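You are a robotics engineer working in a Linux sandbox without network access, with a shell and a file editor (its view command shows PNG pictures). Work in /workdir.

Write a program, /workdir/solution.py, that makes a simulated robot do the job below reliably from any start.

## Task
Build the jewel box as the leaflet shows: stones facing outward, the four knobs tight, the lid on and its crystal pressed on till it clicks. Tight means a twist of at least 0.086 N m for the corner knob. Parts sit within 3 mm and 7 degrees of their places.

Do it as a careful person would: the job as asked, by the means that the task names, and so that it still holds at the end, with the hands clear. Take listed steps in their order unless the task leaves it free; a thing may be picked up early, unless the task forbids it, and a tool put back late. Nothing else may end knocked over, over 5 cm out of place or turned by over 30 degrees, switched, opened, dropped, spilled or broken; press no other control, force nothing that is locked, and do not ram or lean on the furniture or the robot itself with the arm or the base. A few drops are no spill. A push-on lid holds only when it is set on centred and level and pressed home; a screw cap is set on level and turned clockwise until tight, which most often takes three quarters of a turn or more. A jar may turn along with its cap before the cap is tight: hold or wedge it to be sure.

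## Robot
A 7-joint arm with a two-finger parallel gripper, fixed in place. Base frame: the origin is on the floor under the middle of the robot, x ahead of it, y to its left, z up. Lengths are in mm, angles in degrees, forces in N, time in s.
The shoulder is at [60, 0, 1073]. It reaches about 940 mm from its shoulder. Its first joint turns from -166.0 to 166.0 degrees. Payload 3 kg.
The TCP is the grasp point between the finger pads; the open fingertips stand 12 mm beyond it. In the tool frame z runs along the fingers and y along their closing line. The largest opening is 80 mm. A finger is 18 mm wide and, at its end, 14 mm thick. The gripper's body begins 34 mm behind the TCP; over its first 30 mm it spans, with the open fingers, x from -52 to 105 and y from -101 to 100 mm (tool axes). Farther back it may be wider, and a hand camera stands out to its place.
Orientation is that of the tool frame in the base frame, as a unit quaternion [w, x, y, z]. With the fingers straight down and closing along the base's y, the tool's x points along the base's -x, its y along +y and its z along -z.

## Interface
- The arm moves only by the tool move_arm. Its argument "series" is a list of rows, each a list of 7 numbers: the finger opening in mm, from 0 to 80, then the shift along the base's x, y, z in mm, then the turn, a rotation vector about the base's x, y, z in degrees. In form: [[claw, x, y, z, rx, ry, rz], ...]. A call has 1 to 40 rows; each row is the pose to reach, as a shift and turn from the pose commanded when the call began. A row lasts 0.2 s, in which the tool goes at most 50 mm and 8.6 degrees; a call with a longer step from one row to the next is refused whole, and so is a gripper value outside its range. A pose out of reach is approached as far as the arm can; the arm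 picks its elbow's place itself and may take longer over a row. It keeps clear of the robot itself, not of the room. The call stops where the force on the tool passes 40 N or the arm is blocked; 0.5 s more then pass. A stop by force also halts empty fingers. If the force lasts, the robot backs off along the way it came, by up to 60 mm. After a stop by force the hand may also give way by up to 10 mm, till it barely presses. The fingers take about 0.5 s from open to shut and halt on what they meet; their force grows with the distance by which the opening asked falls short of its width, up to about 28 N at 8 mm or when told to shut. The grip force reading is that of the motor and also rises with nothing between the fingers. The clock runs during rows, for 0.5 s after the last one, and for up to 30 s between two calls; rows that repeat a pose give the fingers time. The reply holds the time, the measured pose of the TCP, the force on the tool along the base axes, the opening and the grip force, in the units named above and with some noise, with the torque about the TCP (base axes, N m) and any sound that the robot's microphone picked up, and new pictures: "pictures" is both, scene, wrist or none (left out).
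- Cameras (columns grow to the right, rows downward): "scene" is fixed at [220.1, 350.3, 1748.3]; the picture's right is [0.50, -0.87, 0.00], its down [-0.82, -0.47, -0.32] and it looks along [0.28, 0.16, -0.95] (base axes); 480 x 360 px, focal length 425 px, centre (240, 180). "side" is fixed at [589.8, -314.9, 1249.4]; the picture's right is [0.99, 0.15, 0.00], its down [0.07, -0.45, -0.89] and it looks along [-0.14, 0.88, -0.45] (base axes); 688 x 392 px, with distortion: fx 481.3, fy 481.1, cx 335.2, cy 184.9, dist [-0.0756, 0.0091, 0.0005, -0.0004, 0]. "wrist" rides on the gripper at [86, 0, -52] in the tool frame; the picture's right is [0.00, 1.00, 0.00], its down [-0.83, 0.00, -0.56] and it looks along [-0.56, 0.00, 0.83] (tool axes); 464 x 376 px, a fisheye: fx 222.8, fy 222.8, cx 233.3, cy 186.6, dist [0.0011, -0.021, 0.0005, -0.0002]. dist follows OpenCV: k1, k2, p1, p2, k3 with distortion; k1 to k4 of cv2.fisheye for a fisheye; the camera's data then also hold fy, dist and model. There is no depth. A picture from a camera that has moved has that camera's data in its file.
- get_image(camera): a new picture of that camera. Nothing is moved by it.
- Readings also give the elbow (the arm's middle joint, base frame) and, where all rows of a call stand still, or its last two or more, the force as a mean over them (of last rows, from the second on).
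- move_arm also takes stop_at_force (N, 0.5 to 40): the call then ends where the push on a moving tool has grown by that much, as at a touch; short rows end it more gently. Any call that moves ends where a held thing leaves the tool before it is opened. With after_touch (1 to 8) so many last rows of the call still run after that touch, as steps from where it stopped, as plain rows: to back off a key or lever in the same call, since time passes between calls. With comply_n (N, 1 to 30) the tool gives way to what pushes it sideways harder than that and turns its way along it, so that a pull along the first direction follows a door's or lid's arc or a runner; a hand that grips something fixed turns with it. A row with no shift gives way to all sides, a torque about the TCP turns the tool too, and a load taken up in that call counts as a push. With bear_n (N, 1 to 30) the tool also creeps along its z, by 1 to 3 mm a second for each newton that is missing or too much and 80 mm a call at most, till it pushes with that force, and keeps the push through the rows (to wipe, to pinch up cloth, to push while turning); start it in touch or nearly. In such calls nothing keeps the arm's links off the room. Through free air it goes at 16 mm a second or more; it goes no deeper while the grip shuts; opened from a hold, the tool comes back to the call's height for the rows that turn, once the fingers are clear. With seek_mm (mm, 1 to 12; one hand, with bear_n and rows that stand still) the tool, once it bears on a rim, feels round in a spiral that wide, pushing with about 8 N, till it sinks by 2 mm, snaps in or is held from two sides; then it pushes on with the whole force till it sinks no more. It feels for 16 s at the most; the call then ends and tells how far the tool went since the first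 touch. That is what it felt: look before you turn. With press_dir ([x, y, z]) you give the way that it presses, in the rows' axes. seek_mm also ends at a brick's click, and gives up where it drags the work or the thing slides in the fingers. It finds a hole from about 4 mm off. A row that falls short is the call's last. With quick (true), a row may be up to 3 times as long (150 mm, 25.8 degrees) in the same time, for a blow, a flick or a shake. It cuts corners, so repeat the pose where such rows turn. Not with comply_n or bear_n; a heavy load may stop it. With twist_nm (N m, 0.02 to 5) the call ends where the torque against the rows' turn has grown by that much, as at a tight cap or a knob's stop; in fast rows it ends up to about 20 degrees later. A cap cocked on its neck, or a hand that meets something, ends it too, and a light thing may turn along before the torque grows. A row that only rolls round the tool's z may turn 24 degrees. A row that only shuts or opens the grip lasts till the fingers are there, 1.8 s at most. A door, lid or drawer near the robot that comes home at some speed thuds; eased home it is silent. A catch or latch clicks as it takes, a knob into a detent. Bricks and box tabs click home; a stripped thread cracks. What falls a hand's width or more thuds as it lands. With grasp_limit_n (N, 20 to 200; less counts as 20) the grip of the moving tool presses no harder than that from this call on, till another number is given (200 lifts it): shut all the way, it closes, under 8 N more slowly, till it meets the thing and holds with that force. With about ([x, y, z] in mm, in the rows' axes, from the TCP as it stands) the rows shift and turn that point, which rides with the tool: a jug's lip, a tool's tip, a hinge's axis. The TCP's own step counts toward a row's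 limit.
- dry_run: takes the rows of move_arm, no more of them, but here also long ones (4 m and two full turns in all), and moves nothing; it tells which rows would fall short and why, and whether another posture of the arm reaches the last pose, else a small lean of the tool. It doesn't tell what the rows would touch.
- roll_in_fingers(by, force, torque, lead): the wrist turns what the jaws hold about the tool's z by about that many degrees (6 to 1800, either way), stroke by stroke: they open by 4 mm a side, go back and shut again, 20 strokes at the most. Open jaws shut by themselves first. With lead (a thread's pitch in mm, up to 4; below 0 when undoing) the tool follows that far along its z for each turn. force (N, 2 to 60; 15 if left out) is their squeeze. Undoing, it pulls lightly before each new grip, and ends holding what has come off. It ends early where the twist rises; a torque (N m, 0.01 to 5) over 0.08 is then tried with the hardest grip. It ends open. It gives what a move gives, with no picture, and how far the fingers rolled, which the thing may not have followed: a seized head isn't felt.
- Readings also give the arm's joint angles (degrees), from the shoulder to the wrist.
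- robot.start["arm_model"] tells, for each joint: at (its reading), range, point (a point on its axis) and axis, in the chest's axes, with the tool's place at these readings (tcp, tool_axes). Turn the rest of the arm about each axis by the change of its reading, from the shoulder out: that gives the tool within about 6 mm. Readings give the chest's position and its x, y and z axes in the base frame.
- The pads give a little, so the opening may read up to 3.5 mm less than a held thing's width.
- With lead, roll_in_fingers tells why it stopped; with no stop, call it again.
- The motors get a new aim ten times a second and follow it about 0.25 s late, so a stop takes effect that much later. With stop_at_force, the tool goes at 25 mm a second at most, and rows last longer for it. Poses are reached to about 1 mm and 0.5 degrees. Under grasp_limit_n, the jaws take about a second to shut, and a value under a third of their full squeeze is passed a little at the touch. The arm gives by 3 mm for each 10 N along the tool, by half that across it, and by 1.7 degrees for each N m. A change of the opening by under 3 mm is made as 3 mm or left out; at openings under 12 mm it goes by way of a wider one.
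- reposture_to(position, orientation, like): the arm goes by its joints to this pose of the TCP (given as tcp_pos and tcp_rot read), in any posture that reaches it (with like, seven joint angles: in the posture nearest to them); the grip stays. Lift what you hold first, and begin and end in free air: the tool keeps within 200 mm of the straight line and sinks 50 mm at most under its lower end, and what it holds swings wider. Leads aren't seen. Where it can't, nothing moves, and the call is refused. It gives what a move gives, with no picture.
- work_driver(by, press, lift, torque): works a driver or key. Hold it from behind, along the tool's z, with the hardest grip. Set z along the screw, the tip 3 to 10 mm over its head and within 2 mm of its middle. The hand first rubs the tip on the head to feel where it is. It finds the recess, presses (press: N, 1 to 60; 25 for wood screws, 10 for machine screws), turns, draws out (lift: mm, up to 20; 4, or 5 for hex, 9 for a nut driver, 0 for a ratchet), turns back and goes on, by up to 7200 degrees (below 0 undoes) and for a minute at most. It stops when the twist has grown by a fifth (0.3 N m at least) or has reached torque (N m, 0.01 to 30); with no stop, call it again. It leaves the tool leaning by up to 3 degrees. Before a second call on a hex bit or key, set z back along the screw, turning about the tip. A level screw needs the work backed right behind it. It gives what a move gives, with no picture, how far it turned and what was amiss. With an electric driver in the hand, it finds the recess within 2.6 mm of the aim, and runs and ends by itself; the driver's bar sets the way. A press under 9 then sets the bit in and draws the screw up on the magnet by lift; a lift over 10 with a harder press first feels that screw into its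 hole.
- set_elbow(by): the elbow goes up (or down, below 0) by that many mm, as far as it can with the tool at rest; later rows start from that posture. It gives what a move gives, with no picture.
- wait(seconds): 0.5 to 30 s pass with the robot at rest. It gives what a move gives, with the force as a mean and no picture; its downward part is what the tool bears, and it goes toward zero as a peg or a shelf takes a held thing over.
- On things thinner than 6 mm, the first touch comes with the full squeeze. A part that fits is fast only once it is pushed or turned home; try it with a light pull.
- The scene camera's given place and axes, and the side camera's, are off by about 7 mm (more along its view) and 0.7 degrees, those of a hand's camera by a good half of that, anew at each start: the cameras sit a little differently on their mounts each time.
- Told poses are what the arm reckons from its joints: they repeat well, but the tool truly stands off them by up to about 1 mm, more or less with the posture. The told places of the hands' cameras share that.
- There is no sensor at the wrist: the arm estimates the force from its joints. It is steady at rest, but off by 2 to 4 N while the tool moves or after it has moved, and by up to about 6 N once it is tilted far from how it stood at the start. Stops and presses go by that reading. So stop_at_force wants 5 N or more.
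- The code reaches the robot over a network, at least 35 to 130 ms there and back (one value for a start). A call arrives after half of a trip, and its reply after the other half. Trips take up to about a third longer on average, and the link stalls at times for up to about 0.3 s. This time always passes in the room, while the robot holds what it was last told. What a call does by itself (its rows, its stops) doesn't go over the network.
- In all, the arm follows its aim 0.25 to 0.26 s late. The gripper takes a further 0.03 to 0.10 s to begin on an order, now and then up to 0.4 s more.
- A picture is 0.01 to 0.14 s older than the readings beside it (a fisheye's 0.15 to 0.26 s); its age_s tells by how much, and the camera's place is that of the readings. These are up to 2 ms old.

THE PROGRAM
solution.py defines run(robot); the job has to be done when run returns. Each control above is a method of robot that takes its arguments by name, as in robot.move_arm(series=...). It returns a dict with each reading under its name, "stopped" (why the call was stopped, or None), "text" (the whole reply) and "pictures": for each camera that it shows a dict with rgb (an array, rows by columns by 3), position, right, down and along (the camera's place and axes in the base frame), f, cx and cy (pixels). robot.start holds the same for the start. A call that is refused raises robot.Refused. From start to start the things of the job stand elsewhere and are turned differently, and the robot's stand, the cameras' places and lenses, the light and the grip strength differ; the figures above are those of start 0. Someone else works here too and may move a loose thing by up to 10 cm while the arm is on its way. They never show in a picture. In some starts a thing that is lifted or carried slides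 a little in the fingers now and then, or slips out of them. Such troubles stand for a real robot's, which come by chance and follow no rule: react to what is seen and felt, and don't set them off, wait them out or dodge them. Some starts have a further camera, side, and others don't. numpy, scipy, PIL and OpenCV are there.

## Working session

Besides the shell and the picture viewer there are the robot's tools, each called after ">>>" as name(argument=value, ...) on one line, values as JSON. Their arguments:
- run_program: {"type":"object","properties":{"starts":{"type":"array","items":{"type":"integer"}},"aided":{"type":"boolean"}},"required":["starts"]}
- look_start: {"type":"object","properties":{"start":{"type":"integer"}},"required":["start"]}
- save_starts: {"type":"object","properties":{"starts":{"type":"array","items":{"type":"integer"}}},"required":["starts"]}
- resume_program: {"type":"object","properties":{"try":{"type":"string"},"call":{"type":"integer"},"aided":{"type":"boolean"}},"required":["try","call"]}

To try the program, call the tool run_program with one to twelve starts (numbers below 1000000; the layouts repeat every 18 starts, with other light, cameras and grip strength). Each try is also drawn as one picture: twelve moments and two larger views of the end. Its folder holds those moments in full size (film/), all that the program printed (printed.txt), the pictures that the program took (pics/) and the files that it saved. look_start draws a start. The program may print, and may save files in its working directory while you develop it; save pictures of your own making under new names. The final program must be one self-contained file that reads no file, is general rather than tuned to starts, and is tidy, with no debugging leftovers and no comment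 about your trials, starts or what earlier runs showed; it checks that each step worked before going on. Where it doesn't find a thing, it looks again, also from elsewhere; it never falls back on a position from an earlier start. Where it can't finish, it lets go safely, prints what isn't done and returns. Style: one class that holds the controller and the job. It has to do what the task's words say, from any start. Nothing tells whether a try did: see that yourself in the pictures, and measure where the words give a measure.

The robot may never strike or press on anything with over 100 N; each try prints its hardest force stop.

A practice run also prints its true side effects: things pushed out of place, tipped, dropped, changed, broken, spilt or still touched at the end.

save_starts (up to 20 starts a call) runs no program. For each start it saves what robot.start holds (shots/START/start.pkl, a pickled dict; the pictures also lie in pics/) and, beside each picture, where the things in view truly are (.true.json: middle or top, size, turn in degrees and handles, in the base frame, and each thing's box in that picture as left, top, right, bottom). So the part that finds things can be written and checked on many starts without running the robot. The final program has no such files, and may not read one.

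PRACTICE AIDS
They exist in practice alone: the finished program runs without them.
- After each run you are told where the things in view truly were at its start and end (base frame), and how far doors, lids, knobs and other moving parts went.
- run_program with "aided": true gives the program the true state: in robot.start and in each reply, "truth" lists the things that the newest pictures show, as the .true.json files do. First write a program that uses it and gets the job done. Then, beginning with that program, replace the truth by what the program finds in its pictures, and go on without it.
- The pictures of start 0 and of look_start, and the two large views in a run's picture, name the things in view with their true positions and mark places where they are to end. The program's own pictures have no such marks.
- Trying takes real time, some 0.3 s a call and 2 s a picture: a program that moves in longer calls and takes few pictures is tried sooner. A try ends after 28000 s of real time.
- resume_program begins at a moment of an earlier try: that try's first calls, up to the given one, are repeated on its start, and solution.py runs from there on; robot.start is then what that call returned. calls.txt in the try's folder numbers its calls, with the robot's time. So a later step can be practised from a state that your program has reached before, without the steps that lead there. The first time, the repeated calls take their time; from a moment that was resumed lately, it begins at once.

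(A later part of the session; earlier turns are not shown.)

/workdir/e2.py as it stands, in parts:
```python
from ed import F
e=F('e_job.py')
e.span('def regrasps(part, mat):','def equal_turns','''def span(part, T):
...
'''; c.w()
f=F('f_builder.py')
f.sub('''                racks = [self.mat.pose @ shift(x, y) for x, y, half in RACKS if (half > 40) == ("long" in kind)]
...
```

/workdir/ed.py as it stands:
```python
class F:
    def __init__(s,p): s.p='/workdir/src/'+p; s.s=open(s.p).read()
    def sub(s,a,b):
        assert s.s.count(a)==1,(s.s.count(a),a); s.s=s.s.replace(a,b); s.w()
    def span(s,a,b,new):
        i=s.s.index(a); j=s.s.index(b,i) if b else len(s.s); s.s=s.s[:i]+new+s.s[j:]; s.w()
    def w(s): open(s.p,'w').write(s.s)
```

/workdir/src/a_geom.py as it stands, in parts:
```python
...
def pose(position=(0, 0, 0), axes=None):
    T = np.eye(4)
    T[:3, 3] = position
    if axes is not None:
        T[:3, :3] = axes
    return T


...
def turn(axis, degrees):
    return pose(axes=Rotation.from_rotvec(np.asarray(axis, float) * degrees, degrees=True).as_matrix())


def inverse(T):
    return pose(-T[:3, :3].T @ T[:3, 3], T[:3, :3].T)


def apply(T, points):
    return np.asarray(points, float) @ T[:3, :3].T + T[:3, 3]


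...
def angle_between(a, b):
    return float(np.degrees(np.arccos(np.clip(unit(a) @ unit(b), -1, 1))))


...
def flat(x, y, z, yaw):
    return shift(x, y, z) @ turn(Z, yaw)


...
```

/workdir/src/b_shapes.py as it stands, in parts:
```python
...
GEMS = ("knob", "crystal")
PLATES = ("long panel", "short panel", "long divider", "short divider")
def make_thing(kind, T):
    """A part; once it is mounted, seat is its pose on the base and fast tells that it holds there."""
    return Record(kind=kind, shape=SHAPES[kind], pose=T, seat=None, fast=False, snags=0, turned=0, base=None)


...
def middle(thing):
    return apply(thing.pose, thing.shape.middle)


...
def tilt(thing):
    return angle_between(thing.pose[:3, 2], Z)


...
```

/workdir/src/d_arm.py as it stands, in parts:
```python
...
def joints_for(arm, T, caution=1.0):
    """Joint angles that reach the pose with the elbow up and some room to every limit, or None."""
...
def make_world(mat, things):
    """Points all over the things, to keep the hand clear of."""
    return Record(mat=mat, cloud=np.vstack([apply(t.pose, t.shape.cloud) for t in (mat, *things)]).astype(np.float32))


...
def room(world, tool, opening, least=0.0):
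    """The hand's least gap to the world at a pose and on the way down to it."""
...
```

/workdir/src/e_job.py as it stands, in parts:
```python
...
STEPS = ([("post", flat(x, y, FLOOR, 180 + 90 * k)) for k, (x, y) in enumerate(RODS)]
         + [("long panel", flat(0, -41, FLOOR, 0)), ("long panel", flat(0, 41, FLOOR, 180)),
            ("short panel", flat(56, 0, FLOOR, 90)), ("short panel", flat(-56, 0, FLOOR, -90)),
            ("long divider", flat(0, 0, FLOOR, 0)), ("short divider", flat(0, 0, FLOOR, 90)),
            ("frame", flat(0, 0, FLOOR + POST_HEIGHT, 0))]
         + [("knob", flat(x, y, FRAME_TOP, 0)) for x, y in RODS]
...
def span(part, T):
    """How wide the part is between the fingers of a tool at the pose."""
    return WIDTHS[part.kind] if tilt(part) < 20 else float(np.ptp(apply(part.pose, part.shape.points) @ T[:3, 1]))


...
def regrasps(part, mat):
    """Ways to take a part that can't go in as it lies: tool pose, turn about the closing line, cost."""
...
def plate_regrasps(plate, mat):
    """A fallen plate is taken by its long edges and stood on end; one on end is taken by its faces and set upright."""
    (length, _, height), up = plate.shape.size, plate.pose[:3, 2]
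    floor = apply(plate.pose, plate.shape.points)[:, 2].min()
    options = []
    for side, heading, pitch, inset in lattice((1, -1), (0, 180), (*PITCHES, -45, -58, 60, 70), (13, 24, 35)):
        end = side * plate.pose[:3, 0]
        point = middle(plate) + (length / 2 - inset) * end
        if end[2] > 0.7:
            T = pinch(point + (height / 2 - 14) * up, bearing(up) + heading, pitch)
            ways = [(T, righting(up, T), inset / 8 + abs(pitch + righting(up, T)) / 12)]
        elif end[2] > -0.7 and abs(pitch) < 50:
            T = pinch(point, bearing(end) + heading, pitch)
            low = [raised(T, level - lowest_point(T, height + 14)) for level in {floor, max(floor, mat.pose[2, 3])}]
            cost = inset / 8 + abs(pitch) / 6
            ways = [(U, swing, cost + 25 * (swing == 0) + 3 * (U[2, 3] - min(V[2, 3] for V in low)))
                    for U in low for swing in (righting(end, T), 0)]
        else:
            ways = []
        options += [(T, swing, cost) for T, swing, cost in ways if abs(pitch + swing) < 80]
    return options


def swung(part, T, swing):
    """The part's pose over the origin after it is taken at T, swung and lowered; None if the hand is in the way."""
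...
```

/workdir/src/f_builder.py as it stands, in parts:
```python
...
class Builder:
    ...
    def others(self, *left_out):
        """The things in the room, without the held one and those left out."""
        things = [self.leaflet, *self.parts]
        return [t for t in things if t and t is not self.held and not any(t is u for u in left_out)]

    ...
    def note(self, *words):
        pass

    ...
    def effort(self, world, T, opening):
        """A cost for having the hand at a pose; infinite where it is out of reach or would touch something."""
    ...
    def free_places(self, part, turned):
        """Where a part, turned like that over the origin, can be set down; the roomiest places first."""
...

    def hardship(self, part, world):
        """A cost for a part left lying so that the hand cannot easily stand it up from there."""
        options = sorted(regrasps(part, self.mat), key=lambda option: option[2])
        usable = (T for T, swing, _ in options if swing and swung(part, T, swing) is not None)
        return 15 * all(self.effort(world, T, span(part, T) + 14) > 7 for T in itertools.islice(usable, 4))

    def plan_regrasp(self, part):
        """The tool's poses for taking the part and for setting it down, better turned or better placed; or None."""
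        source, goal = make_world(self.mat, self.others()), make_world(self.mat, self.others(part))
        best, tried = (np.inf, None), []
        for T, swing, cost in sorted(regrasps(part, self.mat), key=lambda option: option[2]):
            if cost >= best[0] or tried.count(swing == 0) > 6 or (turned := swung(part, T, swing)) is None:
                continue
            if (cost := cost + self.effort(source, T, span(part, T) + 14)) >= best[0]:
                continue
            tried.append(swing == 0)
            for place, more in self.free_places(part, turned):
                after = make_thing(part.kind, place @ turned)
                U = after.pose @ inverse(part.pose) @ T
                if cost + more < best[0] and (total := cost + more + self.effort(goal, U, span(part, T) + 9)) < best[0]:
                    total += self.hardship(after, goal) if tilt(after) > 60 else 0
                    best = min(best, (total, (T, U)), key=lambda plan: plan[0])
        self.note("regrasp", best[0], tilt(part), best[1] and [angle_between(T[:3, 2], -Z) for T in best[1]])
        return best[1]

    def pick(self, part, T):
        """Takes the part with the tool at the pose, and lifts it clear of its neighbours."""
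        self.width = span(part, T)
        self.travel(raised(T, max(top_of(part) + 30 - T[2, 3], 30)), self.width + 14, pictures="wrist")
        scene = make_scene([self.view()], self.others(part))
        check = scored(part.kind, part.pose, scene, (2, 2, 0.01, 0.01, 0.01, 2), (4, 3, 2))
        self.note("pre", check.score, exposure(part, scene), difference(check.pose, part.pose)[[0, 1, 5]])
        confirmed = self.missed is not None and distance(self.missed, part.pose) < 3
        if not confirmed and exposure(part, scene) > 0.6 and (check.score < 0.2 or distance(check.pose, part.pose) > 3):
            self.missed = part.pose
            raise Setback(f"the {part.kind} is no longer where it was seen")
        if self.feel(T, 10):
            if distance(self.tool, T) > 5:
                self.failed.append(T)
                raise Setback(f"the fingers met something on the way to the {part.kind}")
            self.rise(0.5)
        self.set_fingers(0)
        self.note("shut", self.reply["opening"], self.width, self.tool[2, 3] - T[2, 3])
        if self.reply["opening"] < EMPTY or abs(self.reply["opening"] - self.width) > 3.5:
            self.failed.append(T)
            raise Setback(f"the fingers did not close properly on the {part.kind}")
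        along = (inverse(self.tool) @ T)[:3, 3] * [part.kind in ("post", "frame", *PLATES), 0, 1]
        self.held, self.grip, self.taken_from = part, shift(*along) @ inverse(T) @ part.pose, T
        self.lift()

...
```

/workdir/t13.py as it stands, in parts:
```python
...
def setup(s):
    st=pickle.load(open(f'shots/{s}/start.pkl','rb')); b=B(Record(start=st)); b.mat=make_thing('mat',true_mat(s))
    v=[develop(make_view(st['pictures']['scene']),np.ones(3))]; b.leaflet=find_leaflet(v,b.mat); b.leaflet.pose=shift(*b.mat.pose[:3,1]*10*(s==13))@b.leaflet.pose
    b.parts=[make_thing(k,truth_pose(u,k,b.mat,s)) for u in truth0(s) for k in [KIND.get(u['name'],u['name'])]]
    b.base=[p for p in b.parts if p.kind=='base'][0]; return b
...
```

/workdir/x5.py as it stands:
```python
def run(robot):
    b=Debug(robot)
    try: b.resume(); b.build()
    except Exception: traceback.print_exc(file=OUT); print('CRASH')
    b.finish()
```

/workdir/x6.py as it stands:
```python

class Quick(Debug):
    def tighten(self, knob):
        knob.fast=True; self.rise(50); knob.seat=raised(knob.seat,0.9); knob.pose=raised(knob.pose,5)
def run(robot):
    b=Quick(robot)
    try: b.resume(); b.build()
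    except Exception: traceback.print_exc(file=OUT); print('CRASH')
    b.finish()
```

```bash
cd /workdir && python - <<'E'
from ed import F
f=F('f_builder.py')
f.span('''        best, tried = (np.inf, None), []''','''        self.note("regrasp"''','''        best, tried = (np.inf, None), []
        for T, swing, cost in sorted(regrasps(part, self.mat), key=lambda option: option[2]):
            if cost >= best[0] or tried.count(swing == 0) > 600 or (turned := swung(part, T, swing)) is None:
                continue
            if (cost := cost + self.effort(source, T, span(part, T) + 14)) >= best[0]:
                continue
            ends = []
            for place, more in self.free_places(part, turned):
                tried.append(swing == 0)
                U = place @ turned @ inverse(part.pose) @ T
                if cost + more < best[0] and (total := cost + more + self.effort(goal, U, span(part, T) + 9)) < best[0]:
                    ends.append((total, U, make_thing(part.kind, place @ turned)))
            for total, U, after in sorted(ends, key=lambda end: end[0])[:25]:
                if total < best[0] and tilt(after) > 60 and (part.kind in PLATES or not swing):
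                    total += self.hardship(after, goal)
                best = min(best, (total, (T, U)), key=lambda plan: plan[0])
''')
e=F('e_job.py')
e.sub("-58, 60, 70), (13, 24, 35)):","-58, 60, 70, 78), (13, 24, 35, 46)):")
e.sub('''        if end[2] > 0.7:
''','''        if inset > length / 2:
            continue
        if end[2] > 0.7:
''')
e.sub('''        else:
            ways = []
''','''        else:
            continue
''')
E
(timeout 500 python t21.py 0 7 3  > a.log 2>&1 &  timeout 500 python t21.py 1 5 13 8 0 > b.log 2>&1; wait); cat a.log b.log | sed 's/ ok//g'; (timeout 250 python t13.py 0 2 5 7 8 > a.log 2>&1 &  timeout 250 python t13.py 9 10 13 14 17 > b.log 2>&1; wait); cat a.log b.log
```

```text
7 +1lp104 R19[45 45] R3[70 20]; -1lp90 R9[14 76] R4[60 30]; +1sp104 R15[45 45] Rinf; +1sp104 R14[45 45] R3[78 12]; -1ld104 Rinf; +1sd90 R10[14 76] R3[78 12] | 6s
3 -1lp90 Rinf other Rinf; -1lp90 R9[14 76] R5[78 12]; -1sp104 Rinf other Rinf; +1sp104 R14[45 45] R4[60 30]; +1ld104 R9[27 63] R5[78 12]; +1sd104 R6[14 76] R3[78 12] | 6s
5 -1lp104 R13[27 63] R3[78 12]; +1lp104 R11[14 76] R5[60 30]; -1sp104 R12[14 76] R5[78 12]; -1sp90 R9[14 76] R4[78 12]; +1ld90 R14[27 63] Rinf; -1sd90 R9[14 76] R6[45 45] | 6s
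13 +1lp90 Rinf other R9[14 76] R4[70 20]; -1lp90 R11[14 76] R5[60 30]; +1sp104 Rinf other R10[14 76] R4[60 30]; +1sp90 Rinf; -1ld90 R39[14 14] R9[14 76] Rinf; -1sd104 R7[14 76] R4[70 20] | 9s
8 +1lp104 Rinf other R10[14 76] R5[60 30]; -1lp104 R10[14 76] R5[78 12]; +1sp90 Rinf other R9[14 76] R5[60 30]; +1sp104 R15[45 45] R4[70 20]; +1ld104 R9[27 63] R5[78 12]; +1sd90 R10[14 76] R6[60 30] | 7s
0 -1lp90 Rinf other Rinf; +1lp104 R10[14 76] R5[60 30]; +1sp90 Rinf other R11[14 76] R4[60 30]; -1sp104 R11[14 76] R7[60 30]; +1ld104 R7[14 76] Rinf; +1sd90 R11[14 76] R5[60 30] | 10s
0 post R(90) 4 ok 1; short panel ok 18; knob R(180) 18 R(90) 17 ok 3 | 12s
2 knob R(90) 27 R(90) 14 ok 3; knob R(90) 32 R(90) 14 ok 3; knob R(94) 31 R(90) 14 ok 3 | 17s
5 SHUT knob 14; post R(90) 33 R(90) 6 ok 0 | 10s
7 post R(90) 31 R(90) 6 ok 0; short panel R(0) inf; knob R(0) 8 ok 3; knob R(117) 6 R(90) 15 ok 3 | 22s
8 knob ok 10; knob R(90) 32 R(90) 14 ok 3; knob R(90) 14 ok 3; lid ok 11 | 12s
9 post R(90) 4 ok 0; knob R(90) 28 R(90) 15 ok 3 | 8s
10 knob R(50) 5 ok 3 | 5s
13 post R(90) 37 R(90) 8 ok 0; knob R(0) 7 ok 3; knob R(0) 5 ok 3 | 12s
14 post R(90) 32 R(90) 6 ok 0 | 5s
17 knob R(149) 15 R(90) 15 ok 3 | 7s
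```

```bash
cd /workdir && cat > t22.py <<'E'
from t13 import *
b=setup(5)
for kind,seat in STEPS[:8]:
    p=[p for p in b.parts if p.kind==kind and p.seat is None][0]; p.seat=seat; p.pose=b.base.pose@seat
p=[p for p in b.parts if p.kind=='long divider'][0]
p.pose=p.pose@flat(0,-14,2,0)@turn(X,90)
plan=b.plan_regrasp(p); p.pose=plan[1]@inverse(plan[0])@p.pose; print(b.w, apply(inverse(b.mat.pose),middle(p)), apply(inverse(b.mat.pose),middle(b.base)))
src=make_world(b.mat,b.others()); goal=make_world(b.mat,b.others(p)); n=0
for T,sw,c in sorted(regrasps(p,b.mat),key=lambda o:o[2]):
    turned=swung(p,T,sw)
    if turned is None or n>14: continue
    n+=1; print(round(sw),round(c,1),round(angle_between(T[:3,2],-Z)),round(room(src,T,17),1),joints_for(b.arm,T) is not None,end=' | ')
    for place,_ in b.free_places(p,turned):
        U=place@turned@inverse(p.pose)@T
        print(round(room(goal,U,12),1),joints_for(b.arm,U) is not None,end=' ; ')
    print()
E
python t22.py
```

```text
('regrasp', np.float64(13.24802944844178), 89.99999999999999, [26.999999999999996, 63.0]) [-155.61  -57.47   52.5 ] [ 0.9  67.85 43.  ]
-90 2.6 78 -16.0 True | 5.9 False ; 5.9 True ; 
-90 3.3 70 -8.0 True | 5.3 False ; 1.9 True ; 
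-90 4.0 78 -20.0 True | 8.0 False ; 2.9 True ; 
-90 4.1 60 7.0 True | 5.1 False ; -6.4 True ; 
90 4.3 58 -6.9 True | 5.5 True ; -13.6 True ; 
-90 4.7 70 -14.1 True | 8.0 False ; -1.9 True ; 
-90 5.4 78 -28.6 True | 8.0 False ; -1.9 True ; 
90 5.4 45 -6.9 True | 7.6 True ; -22.0 True ; 
-90 5.5 60 0.5 True | 8.0 False ; -11.9 True ; 
90 5.7 58 -6.9 True | 8.0 True ; -7.1 True ; 
-90 6.0 70 -17.8 True | 8.0 False ; -5.6 True ; 
90 6.7 29 4.3 True | -4.4 True ; -28.1 True ; 
-90 6.8 78 -37.5 True | 8.0 False ; -11.9 True ; 
90 6.8 45 -6.9 True | 8.0 True ; -14.4 True ; 
-90 6.9 60 -8.6 True | 8.0 False ; -15.4 True ; 
```

```bash
cd /workdir && python - <<'E'
from ed import F
f=F('f_builder.py')
f.span('''    def hardship(self''','''    def pick(self''','''    def shifts(self, part, options, bound):
        """For each usable way to take the part, the ways to set it down: cost and both tool poses, cheapest first."""
        source, goal = make_world(self.mat, self.others()), make_world(self.mat, self.others(part))
        tried = []
        for T, swing, cost in sorted(options, key=lambda option: option[2]):
            if cost >= bound() or tried.count(swing == 0) > 600 or (turned := swung(part, T, swing)) is None:
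                continue
            if (cost := cost + self.effort(source, T, span(part, T) + 14)) < bound():
                ends = [(cost + more, place @ turned @ inverse(part.pose) @ T) for place, more in self.free_places(part, turned)]
                tried += [swing == 0] * len(ends)
                for cost, U in ends:
                    if cost < bound() and (cost := cost + self.effort(goal, U, span(part, T) + 9)) < bound():
                        yield cost, T, U

    def stranded(self, part, T):
        """Whether the part, left lying at the pose, could not be swung up from there."""
        before, part.pose = part.pose, T
        way = next(self.shifts(part, [option for option in regrasps(part, self.mat) if option[1]], lambda: 22), None)
        part.pose = before
        return way is None

    def plan_regrasp(self, part):
        """The tool's poses for taking the part and for setting it down, better turned or better placed; or None."""
        best, checks = (np.inf, None), 0
        for cost, T, U in self.shifts(part, regrasps(part, self.mat), lambda: best[0]):
            after = U @ inverse(T) @ part.pose
            if after[2, 2] < 0.5 and (part.kind not in GEMS or abs(after[2, 2] - part.pose[2, 2]) < 0.05):
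                checks += 1
                cost += 15 * (checks > 60 or self.stranded(part, after))
            best = min(best, (cost, (T, U)), key=lambda plan: plan[0])
        self.note("regrasp", best[0], tilt(part), best[1] and [angle_between(T[:3, 2], -Z) for T in best[1]], checks)
        return best[1]

''')
f.sub('''"""For each usable way to take the part, the ways to set it down: cost and both tool poses, cheapest first."""''','''"""Ways to take the part and set it down again that cost less than bound(): the cost and both tool poses."""''')
E
(timeout 500 python t21.py 0 7 3 1 2 > a.log 2>&1 &  timeout 500 python t21.py 1 5 13 8 0 > b.log 2>&1; wait); cat a.log b.log | sed 's/ ok//g'; (timeout 250 python t13.py 0 2 5 7 8 > a.log 2>&1 &  timeout 250 python t13.py 9 10 13 14 17 > b.log 2>&1; wait); cat a.log b.log
```

```text
7 +1lp104 R19[45 45] R3[70 20]; -1lp90 R9[14 76] R4[60 30]; +1sp104 R30[45 45] Rinf; +1sp104 R14[45 45] R3[78 12]; -1ld104 Rinf; +1sd90 R10[14 76] R3[78 12] | 17s
3 -1lp90 Rinf other Rinf; -1lp90 R9[14 76] R5[78 12]; -1sp104 Rinf other Rinf; +1sp104 R14[45 45] R4[60 30]; +1ld104 R9[27 63] R5[78 12]; +1sd104 R6[14 76] R3[78 12] | 4s
1 -1lp90 Rinf other Rinf; +1lp90 R11[14 76] R4[70 20]; +1sp104 R14[45 45] R4[70 20]; -1sp104 R12[14 76] R9[14 76]; -1ld90 R13[27 63] R6[58 32]; -1sd90 R9[14 76] R10[29 61] | 4s
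2 +1lp90 Rinf other R9[14 76] R3[78 12]; +1lp104 R11[14 76] R3[78 12]; +1sp90 Rinf other R10[14 76] R4[70 20]; +1sp104 R15[45 45] R4[70 20]; +1ld90 R12[27 63] R4[78 12]; +1sd90 R9[14 76] R4[70 20] | 5s
5 -1lp104 R13[27 63] R3[78 12]; +1lp104 R11[14 76] R5[60 30]; -1sp104 R12[14 76] R5[78 12]; -1sp90 R9[14 76] R4[78 12]; +1ld90 R15[27 63] R4[78 12]; -1sd90 R9[14 76] R6[45 45] | 7s
13 +1lp90 Rinf other R9[14 76] R4[70 20]; -1lp90 R11[14 76] R5[60 30]; +1sp104 Rinf other R10[14 76] R4[60 30]; +1sp90 Rinf; -1ld90 R39[14 14] R9[27 63] R7[58 32]; -1sd104 R6[14 76] R11[45 45] | 7s
8 +1lp104 Rinf other R10[14 76] R5[60 30]; -1lp104 R10[14 76] R12[14 76]; +1sp90 Rinf other R9[14 76] R5[60 30]; +1sp104 R15[45 45] R4[70 20]; +1ld104 R9[27 63] R5[78 12]; +1sd90 R10[14 76] R6[60 30] | 5s
0 -1lp90 Rinf other Rinf; +1lp104 R10[14 76] R5[60 30]; +1sp90 Rinf other R9[14 76] R7[47 43]; -1sp104 R11[14 76] R8[47 43]; +1ld104 R7[14 76] R10[60 30]; +1sd90 R9[14 76] R8[45 45] | 10s
0 post R(90) 4 ok 1; short panel ok 18; knob R(180) 18 R(90) 17 ok 3 | 12s
2 knob R(90) 27 R(90) 14 ok 3; knob R(90) 32 R(90) 14 ok 3; knob R(94) 31 R(90) 14 ok 3 | 16s
5 SHUT knob 14; post R(90) 33 R(90) 6 ok 0 | 10s
7 post R(90) 31 R(90) 6 ok 0; short panel R(0) inf; knob R(0) 8 ok 3; knob R(117) 6 R(90) 15 ok 3 | 21s
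8 knob ok 10; knob R(90) 32 R(90) 14 ok 3; knob R(90) 14 ok 3; lid ok 11 | 10s
9 post R(90) 4 ok 0; knob R(90) 28 R(90) 15 ok 3 | 8s
10 knob R(50) 5 ok 3 | 5s
13 post R(90) 37 R(90) 8 ok 0; knob R(0) 7 ok 3; knob R(0) 5 ok 3 | 11s
14 post R(90) 32 R(90) 6 ok 0 | 5s
17 knob R(149) 15 R(90) 15 ok 3 | 7s
```

```bash
cd /workdir && wc -l src/*.py dbg.py x5.py x6.py && cat mk.sh
```

```text
   95 src/a_geom.py
  223 src/b_shapes.py
  219 src/c_vision.py
  280 src/c_with_search.py
  106 src/d_arm.py
  148 src/e_job.py
  697 src/f_builder.py
   64 dbg.py
    5 x5.py
    9 x6.py
 1846 total
#!/bin/sh
cat /workdir/src/*.py /workdir/dbg.py /workdir/$1 > /workdir/solution.py && python -m py_compile /workdir/solution.py
```

```bash
cd /workdir && cat src/e_job.py
```

```text
# ---------------------------------------------------------------- the job

STEPS = ([("post", flat(x, y, FLOOR, 180 + 90 * k)) for k, (x, y) in enumerate(RODS)]
         + [("long panel", flat(0, -41, FLOOR, 0)), ("long panel", flat(0, 41, FLOOR, 180)),
            ("short panel", flat(56, 0, FLOOR, 90)), ("short panel", flat(-56, 0, FLOOR, -90)),
            ("long divider", flat(0, 0, FLOOR, 0)), ("short divider", flat(0, 0, FLOOR, 90)),
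            ("frame", flat(0, 0, FLOOR + POST_HEIGHT, 0))]
         + [("knob", flat(x, y, FRAME_TOP, 0)) for x, y in RODS]
         + [("lid", flat(0, 0, FRAME_TOP - 4, 0)), ("crystal", flat(0, 0, FRAME_TOP + 17, 0))])
SEARCH_ORDER = ["base", "frame", "lid", *PLATES, "post", *GEMS]
SURVEYS = [[(-240, -120, 240, 90), (0, -40, 240, 90), (240, -70, 240, 90), (200, 20, 220, 170), (-200, 20, 220, 10),
            (20, -80, 220, 265)],
           [(-300, 10, 200, 110), (-110, 20, 200, 70), (110, 20, 200, 110), (330, 10, 200, 70), (300, -130, 200, 180),
            (60, -150, 200, 200), (-60, -150, 200, -20), (-280, -130, 200, 0)]]

WIDTHS = {"post": 20, "long panel": 4, "short panel": 4, "long divider": 3, "short divider": 3, "frame": 19.5,
          "knob": 18.6, "lid": 17.5, "crystal": 21.3}
PITCHES = (0, -14, -29, 14, 27, 38, 47)  # the hand's leans that still let it reach down to the table
PAD = 3.5  # from the TCP to the middle of the pads, along the fingers
EMPTY = 1.2  # shut fingers that read less hold nothing
SEATED = 2.5  # a part that stops no farther over its seat is down
RIDE = {"knob": 6.0}  # how far over its seat a part stands before its thread takes
PITCH = 1.0  # of the knobs' thread
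KNOB_TWIST = 0.12  # N m, well over the 0.086 that counts as tight
ATTEMPTS = 6


def pinch(point, heading, pitch=0.0):
    """The tool's pose with the middle of the pads at the point."""
    return tool_pose(point, heading, pitch) @ shift(z=-PAD)


def grasps(kind):
    """Tool poses in the axes of an upright part, each with a cost; deep, central and straight is cheapest."""
    if kind == "frame":
        rails = [((0, side * 41.25, 3.5), heading, 0) for side in (1, -1) for heading in (0, 180)]
        rails += [((side * 56.25, 0, 3.5), heading, 3) for side in (1, -1) for heading in (90, -90)]
        return [(raised(pinch(point, heading), by), cost + by) for point, heading, cost in rails for by in (0, 5.5)]
    if kind in GEMS:
        return [(pinch((0, 0, 11.5), heading), 0) for heading in range(0, 360, 15)]
    if kind == "lid":
        options = lattice([0], [9], range(0, 360, 30), [0, -12, 12])
    elif kind == "post":
        options = lattice([0], [17, 12], range(0, 360, 90), [0, -12, 12, -24, 24])
    else:
        options = lattice([0, -14, 14, -24, 24], [16, 11], [0, 180], range(-40, 41, 10))
    top = SHAPES[kind].size[2]
    return [(pinch((x, 0, top - depth), heading, pitch), abs(x) / 10 + abs(pitch) / 6 + (17 - depth) / 4)
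            for x, depth, heading, pitch in options]


def span(part, T):
    """How wide the part is between the fingers of a tool at the pose."""
    return WIDTHS[part.kind] if tilt(part) < 20 else float(np.ptp(apply(part.pose, part.shape.points) @ T[:3, 1]))


def lowest_point(T, opening):
    return hand_corners(T, hand_boxes(opening))[:, 2].min()


def righting(axis, T):
    """The turn about the closing line of a tool at the pose that brings the axis upright."""
    return np.degrees(np.arctan2(np.cross(axis, Z) @ T[:3, 1], axis[2]))


def regrasps(part, mat):
    """Ways to take a part that can't go in as it lies: tool pose, turn about the closing line, cost."""
    kind, axis, lean = part.kind, part.pose[:3, 2], tilt(part)
    if kind not in GEMS and lean < 20:
        return [(part.pose @ G, 0, cost) for G, cost in grasps(kind)]
    if kind not in ("post", *GEMS):
        return plate_regrasps(part, mat) if kind in PLATES else []
    first = bearing(axis if 20 < lean < 170 else mat.pose[:3, 0])
    headings, offsets = (range(0, 360, 15), (0, -4, 4)) if kind in GEMS else ((0, 180), (14, 0, -12))
    options = []
    for heading, pitch, along in lattice(headings, PITCHES, offsets):
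        ahead = turn(Z, first + heading * (kind in GEMS))[:3, 0]
        T = pinch(middle(part) + along * ahead + Z * (kind in GEMS), first + heading, pitch)
        lowest = lowest_point(T, WIDTHS[kind] + 14)
        for lift in {max(0, level + 1.5 - lowest) for level in (mat.pose[2, 3], float(ground(mat, middle(part))))}:
            if lift < 8:
                cost = lift + abs(along - offsets[0]) / 3
                askew = abs(wrap(heading, 90)) / 10 * (20 < lean < 170)
                options.append((raised(T, lift), 0, cost + 25 * (lean > 20) + abs(pitch) / 10 + askew))
                if lean > 170 or lean > 20 and heading % 180 == 0:
                    options += [(raised(T, lift), swing, cost + more) for swing, more in swings(part, T, pitch)]
    return options


def swings(part, T, pitch):
    """Turns about the closing line that stand a part up, or lay a knob that is on its head on its side; with costs."""
    lean, needed = tilt(part), righting(part.pose[:3, 2], T)
    if part.kind == "post":
        return [(needed, 0)]
    wanted = np.array([1, -1] if lean > 170 else [np.sign(needed)]) * (abs(needed) - 85 * (lean > 104))
    possible = np.clip(wanted, min(PITCHES) - pitch, max(PITCHES) - pitch)
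    return [(swing, missing / 2) for swing, missing in zip(possible, np.abs(wanted - possible)) if missing < 26]


def plate_regrasps(plate, mat):
    """A fallen plate is taken by its long edges and stood on end; one on end is taken by its faces and set upright."""
    (length, _, height), up = plate.shape.size, plate.pose[:3, 2]
    floor = apply(plate.pose, plate.shape.points)[:, 2].min()
    options = []
    for side, heading, pitch, inset in lattice((1, -1), (0, 180), (*PITCHES, -45, -58, 60, 70, 78), (13, 24, 35, 46)):
        end = side * plate.pose[:3, 0]
        point = middle(plate) + (length / 2 - inset) * end
        if inset > length / 2:
            continue
        if end[2] > 0.7:
            T = pinch(point + (height / 2 - 14) * up, bearing(up) + heading, pitch)
            ways = [(T, righting(up, T), inset / 8 + abs(pitch + righting(up, T)) / 12)]
        elif end[2] > -0.7 and abs(pitch) < 50:
            T = pinch(point, bearing(end) + heading, pitch)
            low = [raised(T, level - lowest_point(T, height + 14)) for level in {floor, max(floor, mat.pose[2, 3])}]
            cost = inset / 8 + abs(pitch) / 6
            ways = [(U, swing, cost + 25 * (swing == 0) + 3 * (U[2, 3] - min(V[2, 3] for V in low)))
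                    for U in low for swing in (righting(end, T), 0)]
        else:
            continue
        options += [(T, swing, cost) for T, swing, cost in ways if abs(pitch + swing) < 80]
    return options


def swung(part, T, swing):
    """The part's pose over the origin after it is taken at T, swung and lowered; None if the hand is in the way."""
    grip = inverse(T) @ part.pose
    turned = T @ turn(Y, swing) @ grip
    if part.kind not in GEMS or not swing and tilt(part) < 20:
        turned = levelled(turned)
    turned = shift(*-apply(turned, part.shape.middle)) @ turned
    turned = raised(turned, -apply(turned, part.shape.points)[:, 2].min())
    fall = max(0, 1 - lowest_point(turned @ inverse(grip), span(part, T) + 14))
    return raised(turned, fall) if fall < (5 if part.kind not in PLATES else 1.5) else None


def head_toward(part, direction):
    """The pose of a post or plate, whose head and foot look alike, with its head on the side of the direction."""
    pivot = unit(X + Y) if part.kind == "post" else Y
    return part.pose if part.pose[:3, 2] @ direction >= 0 else part.pose @ shift(z=part.shape.size[2]) @ turn(pivot, 180)


def equal_turns(kind):
    """Turns about its own upright axis after which a part is the same."""
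    step = 45 if kind in GEMS else 360 if kind == "post" or "panel" in kind else 180
    return [turn(Z, yaw) for yaw in range(0, 360, step)]
```

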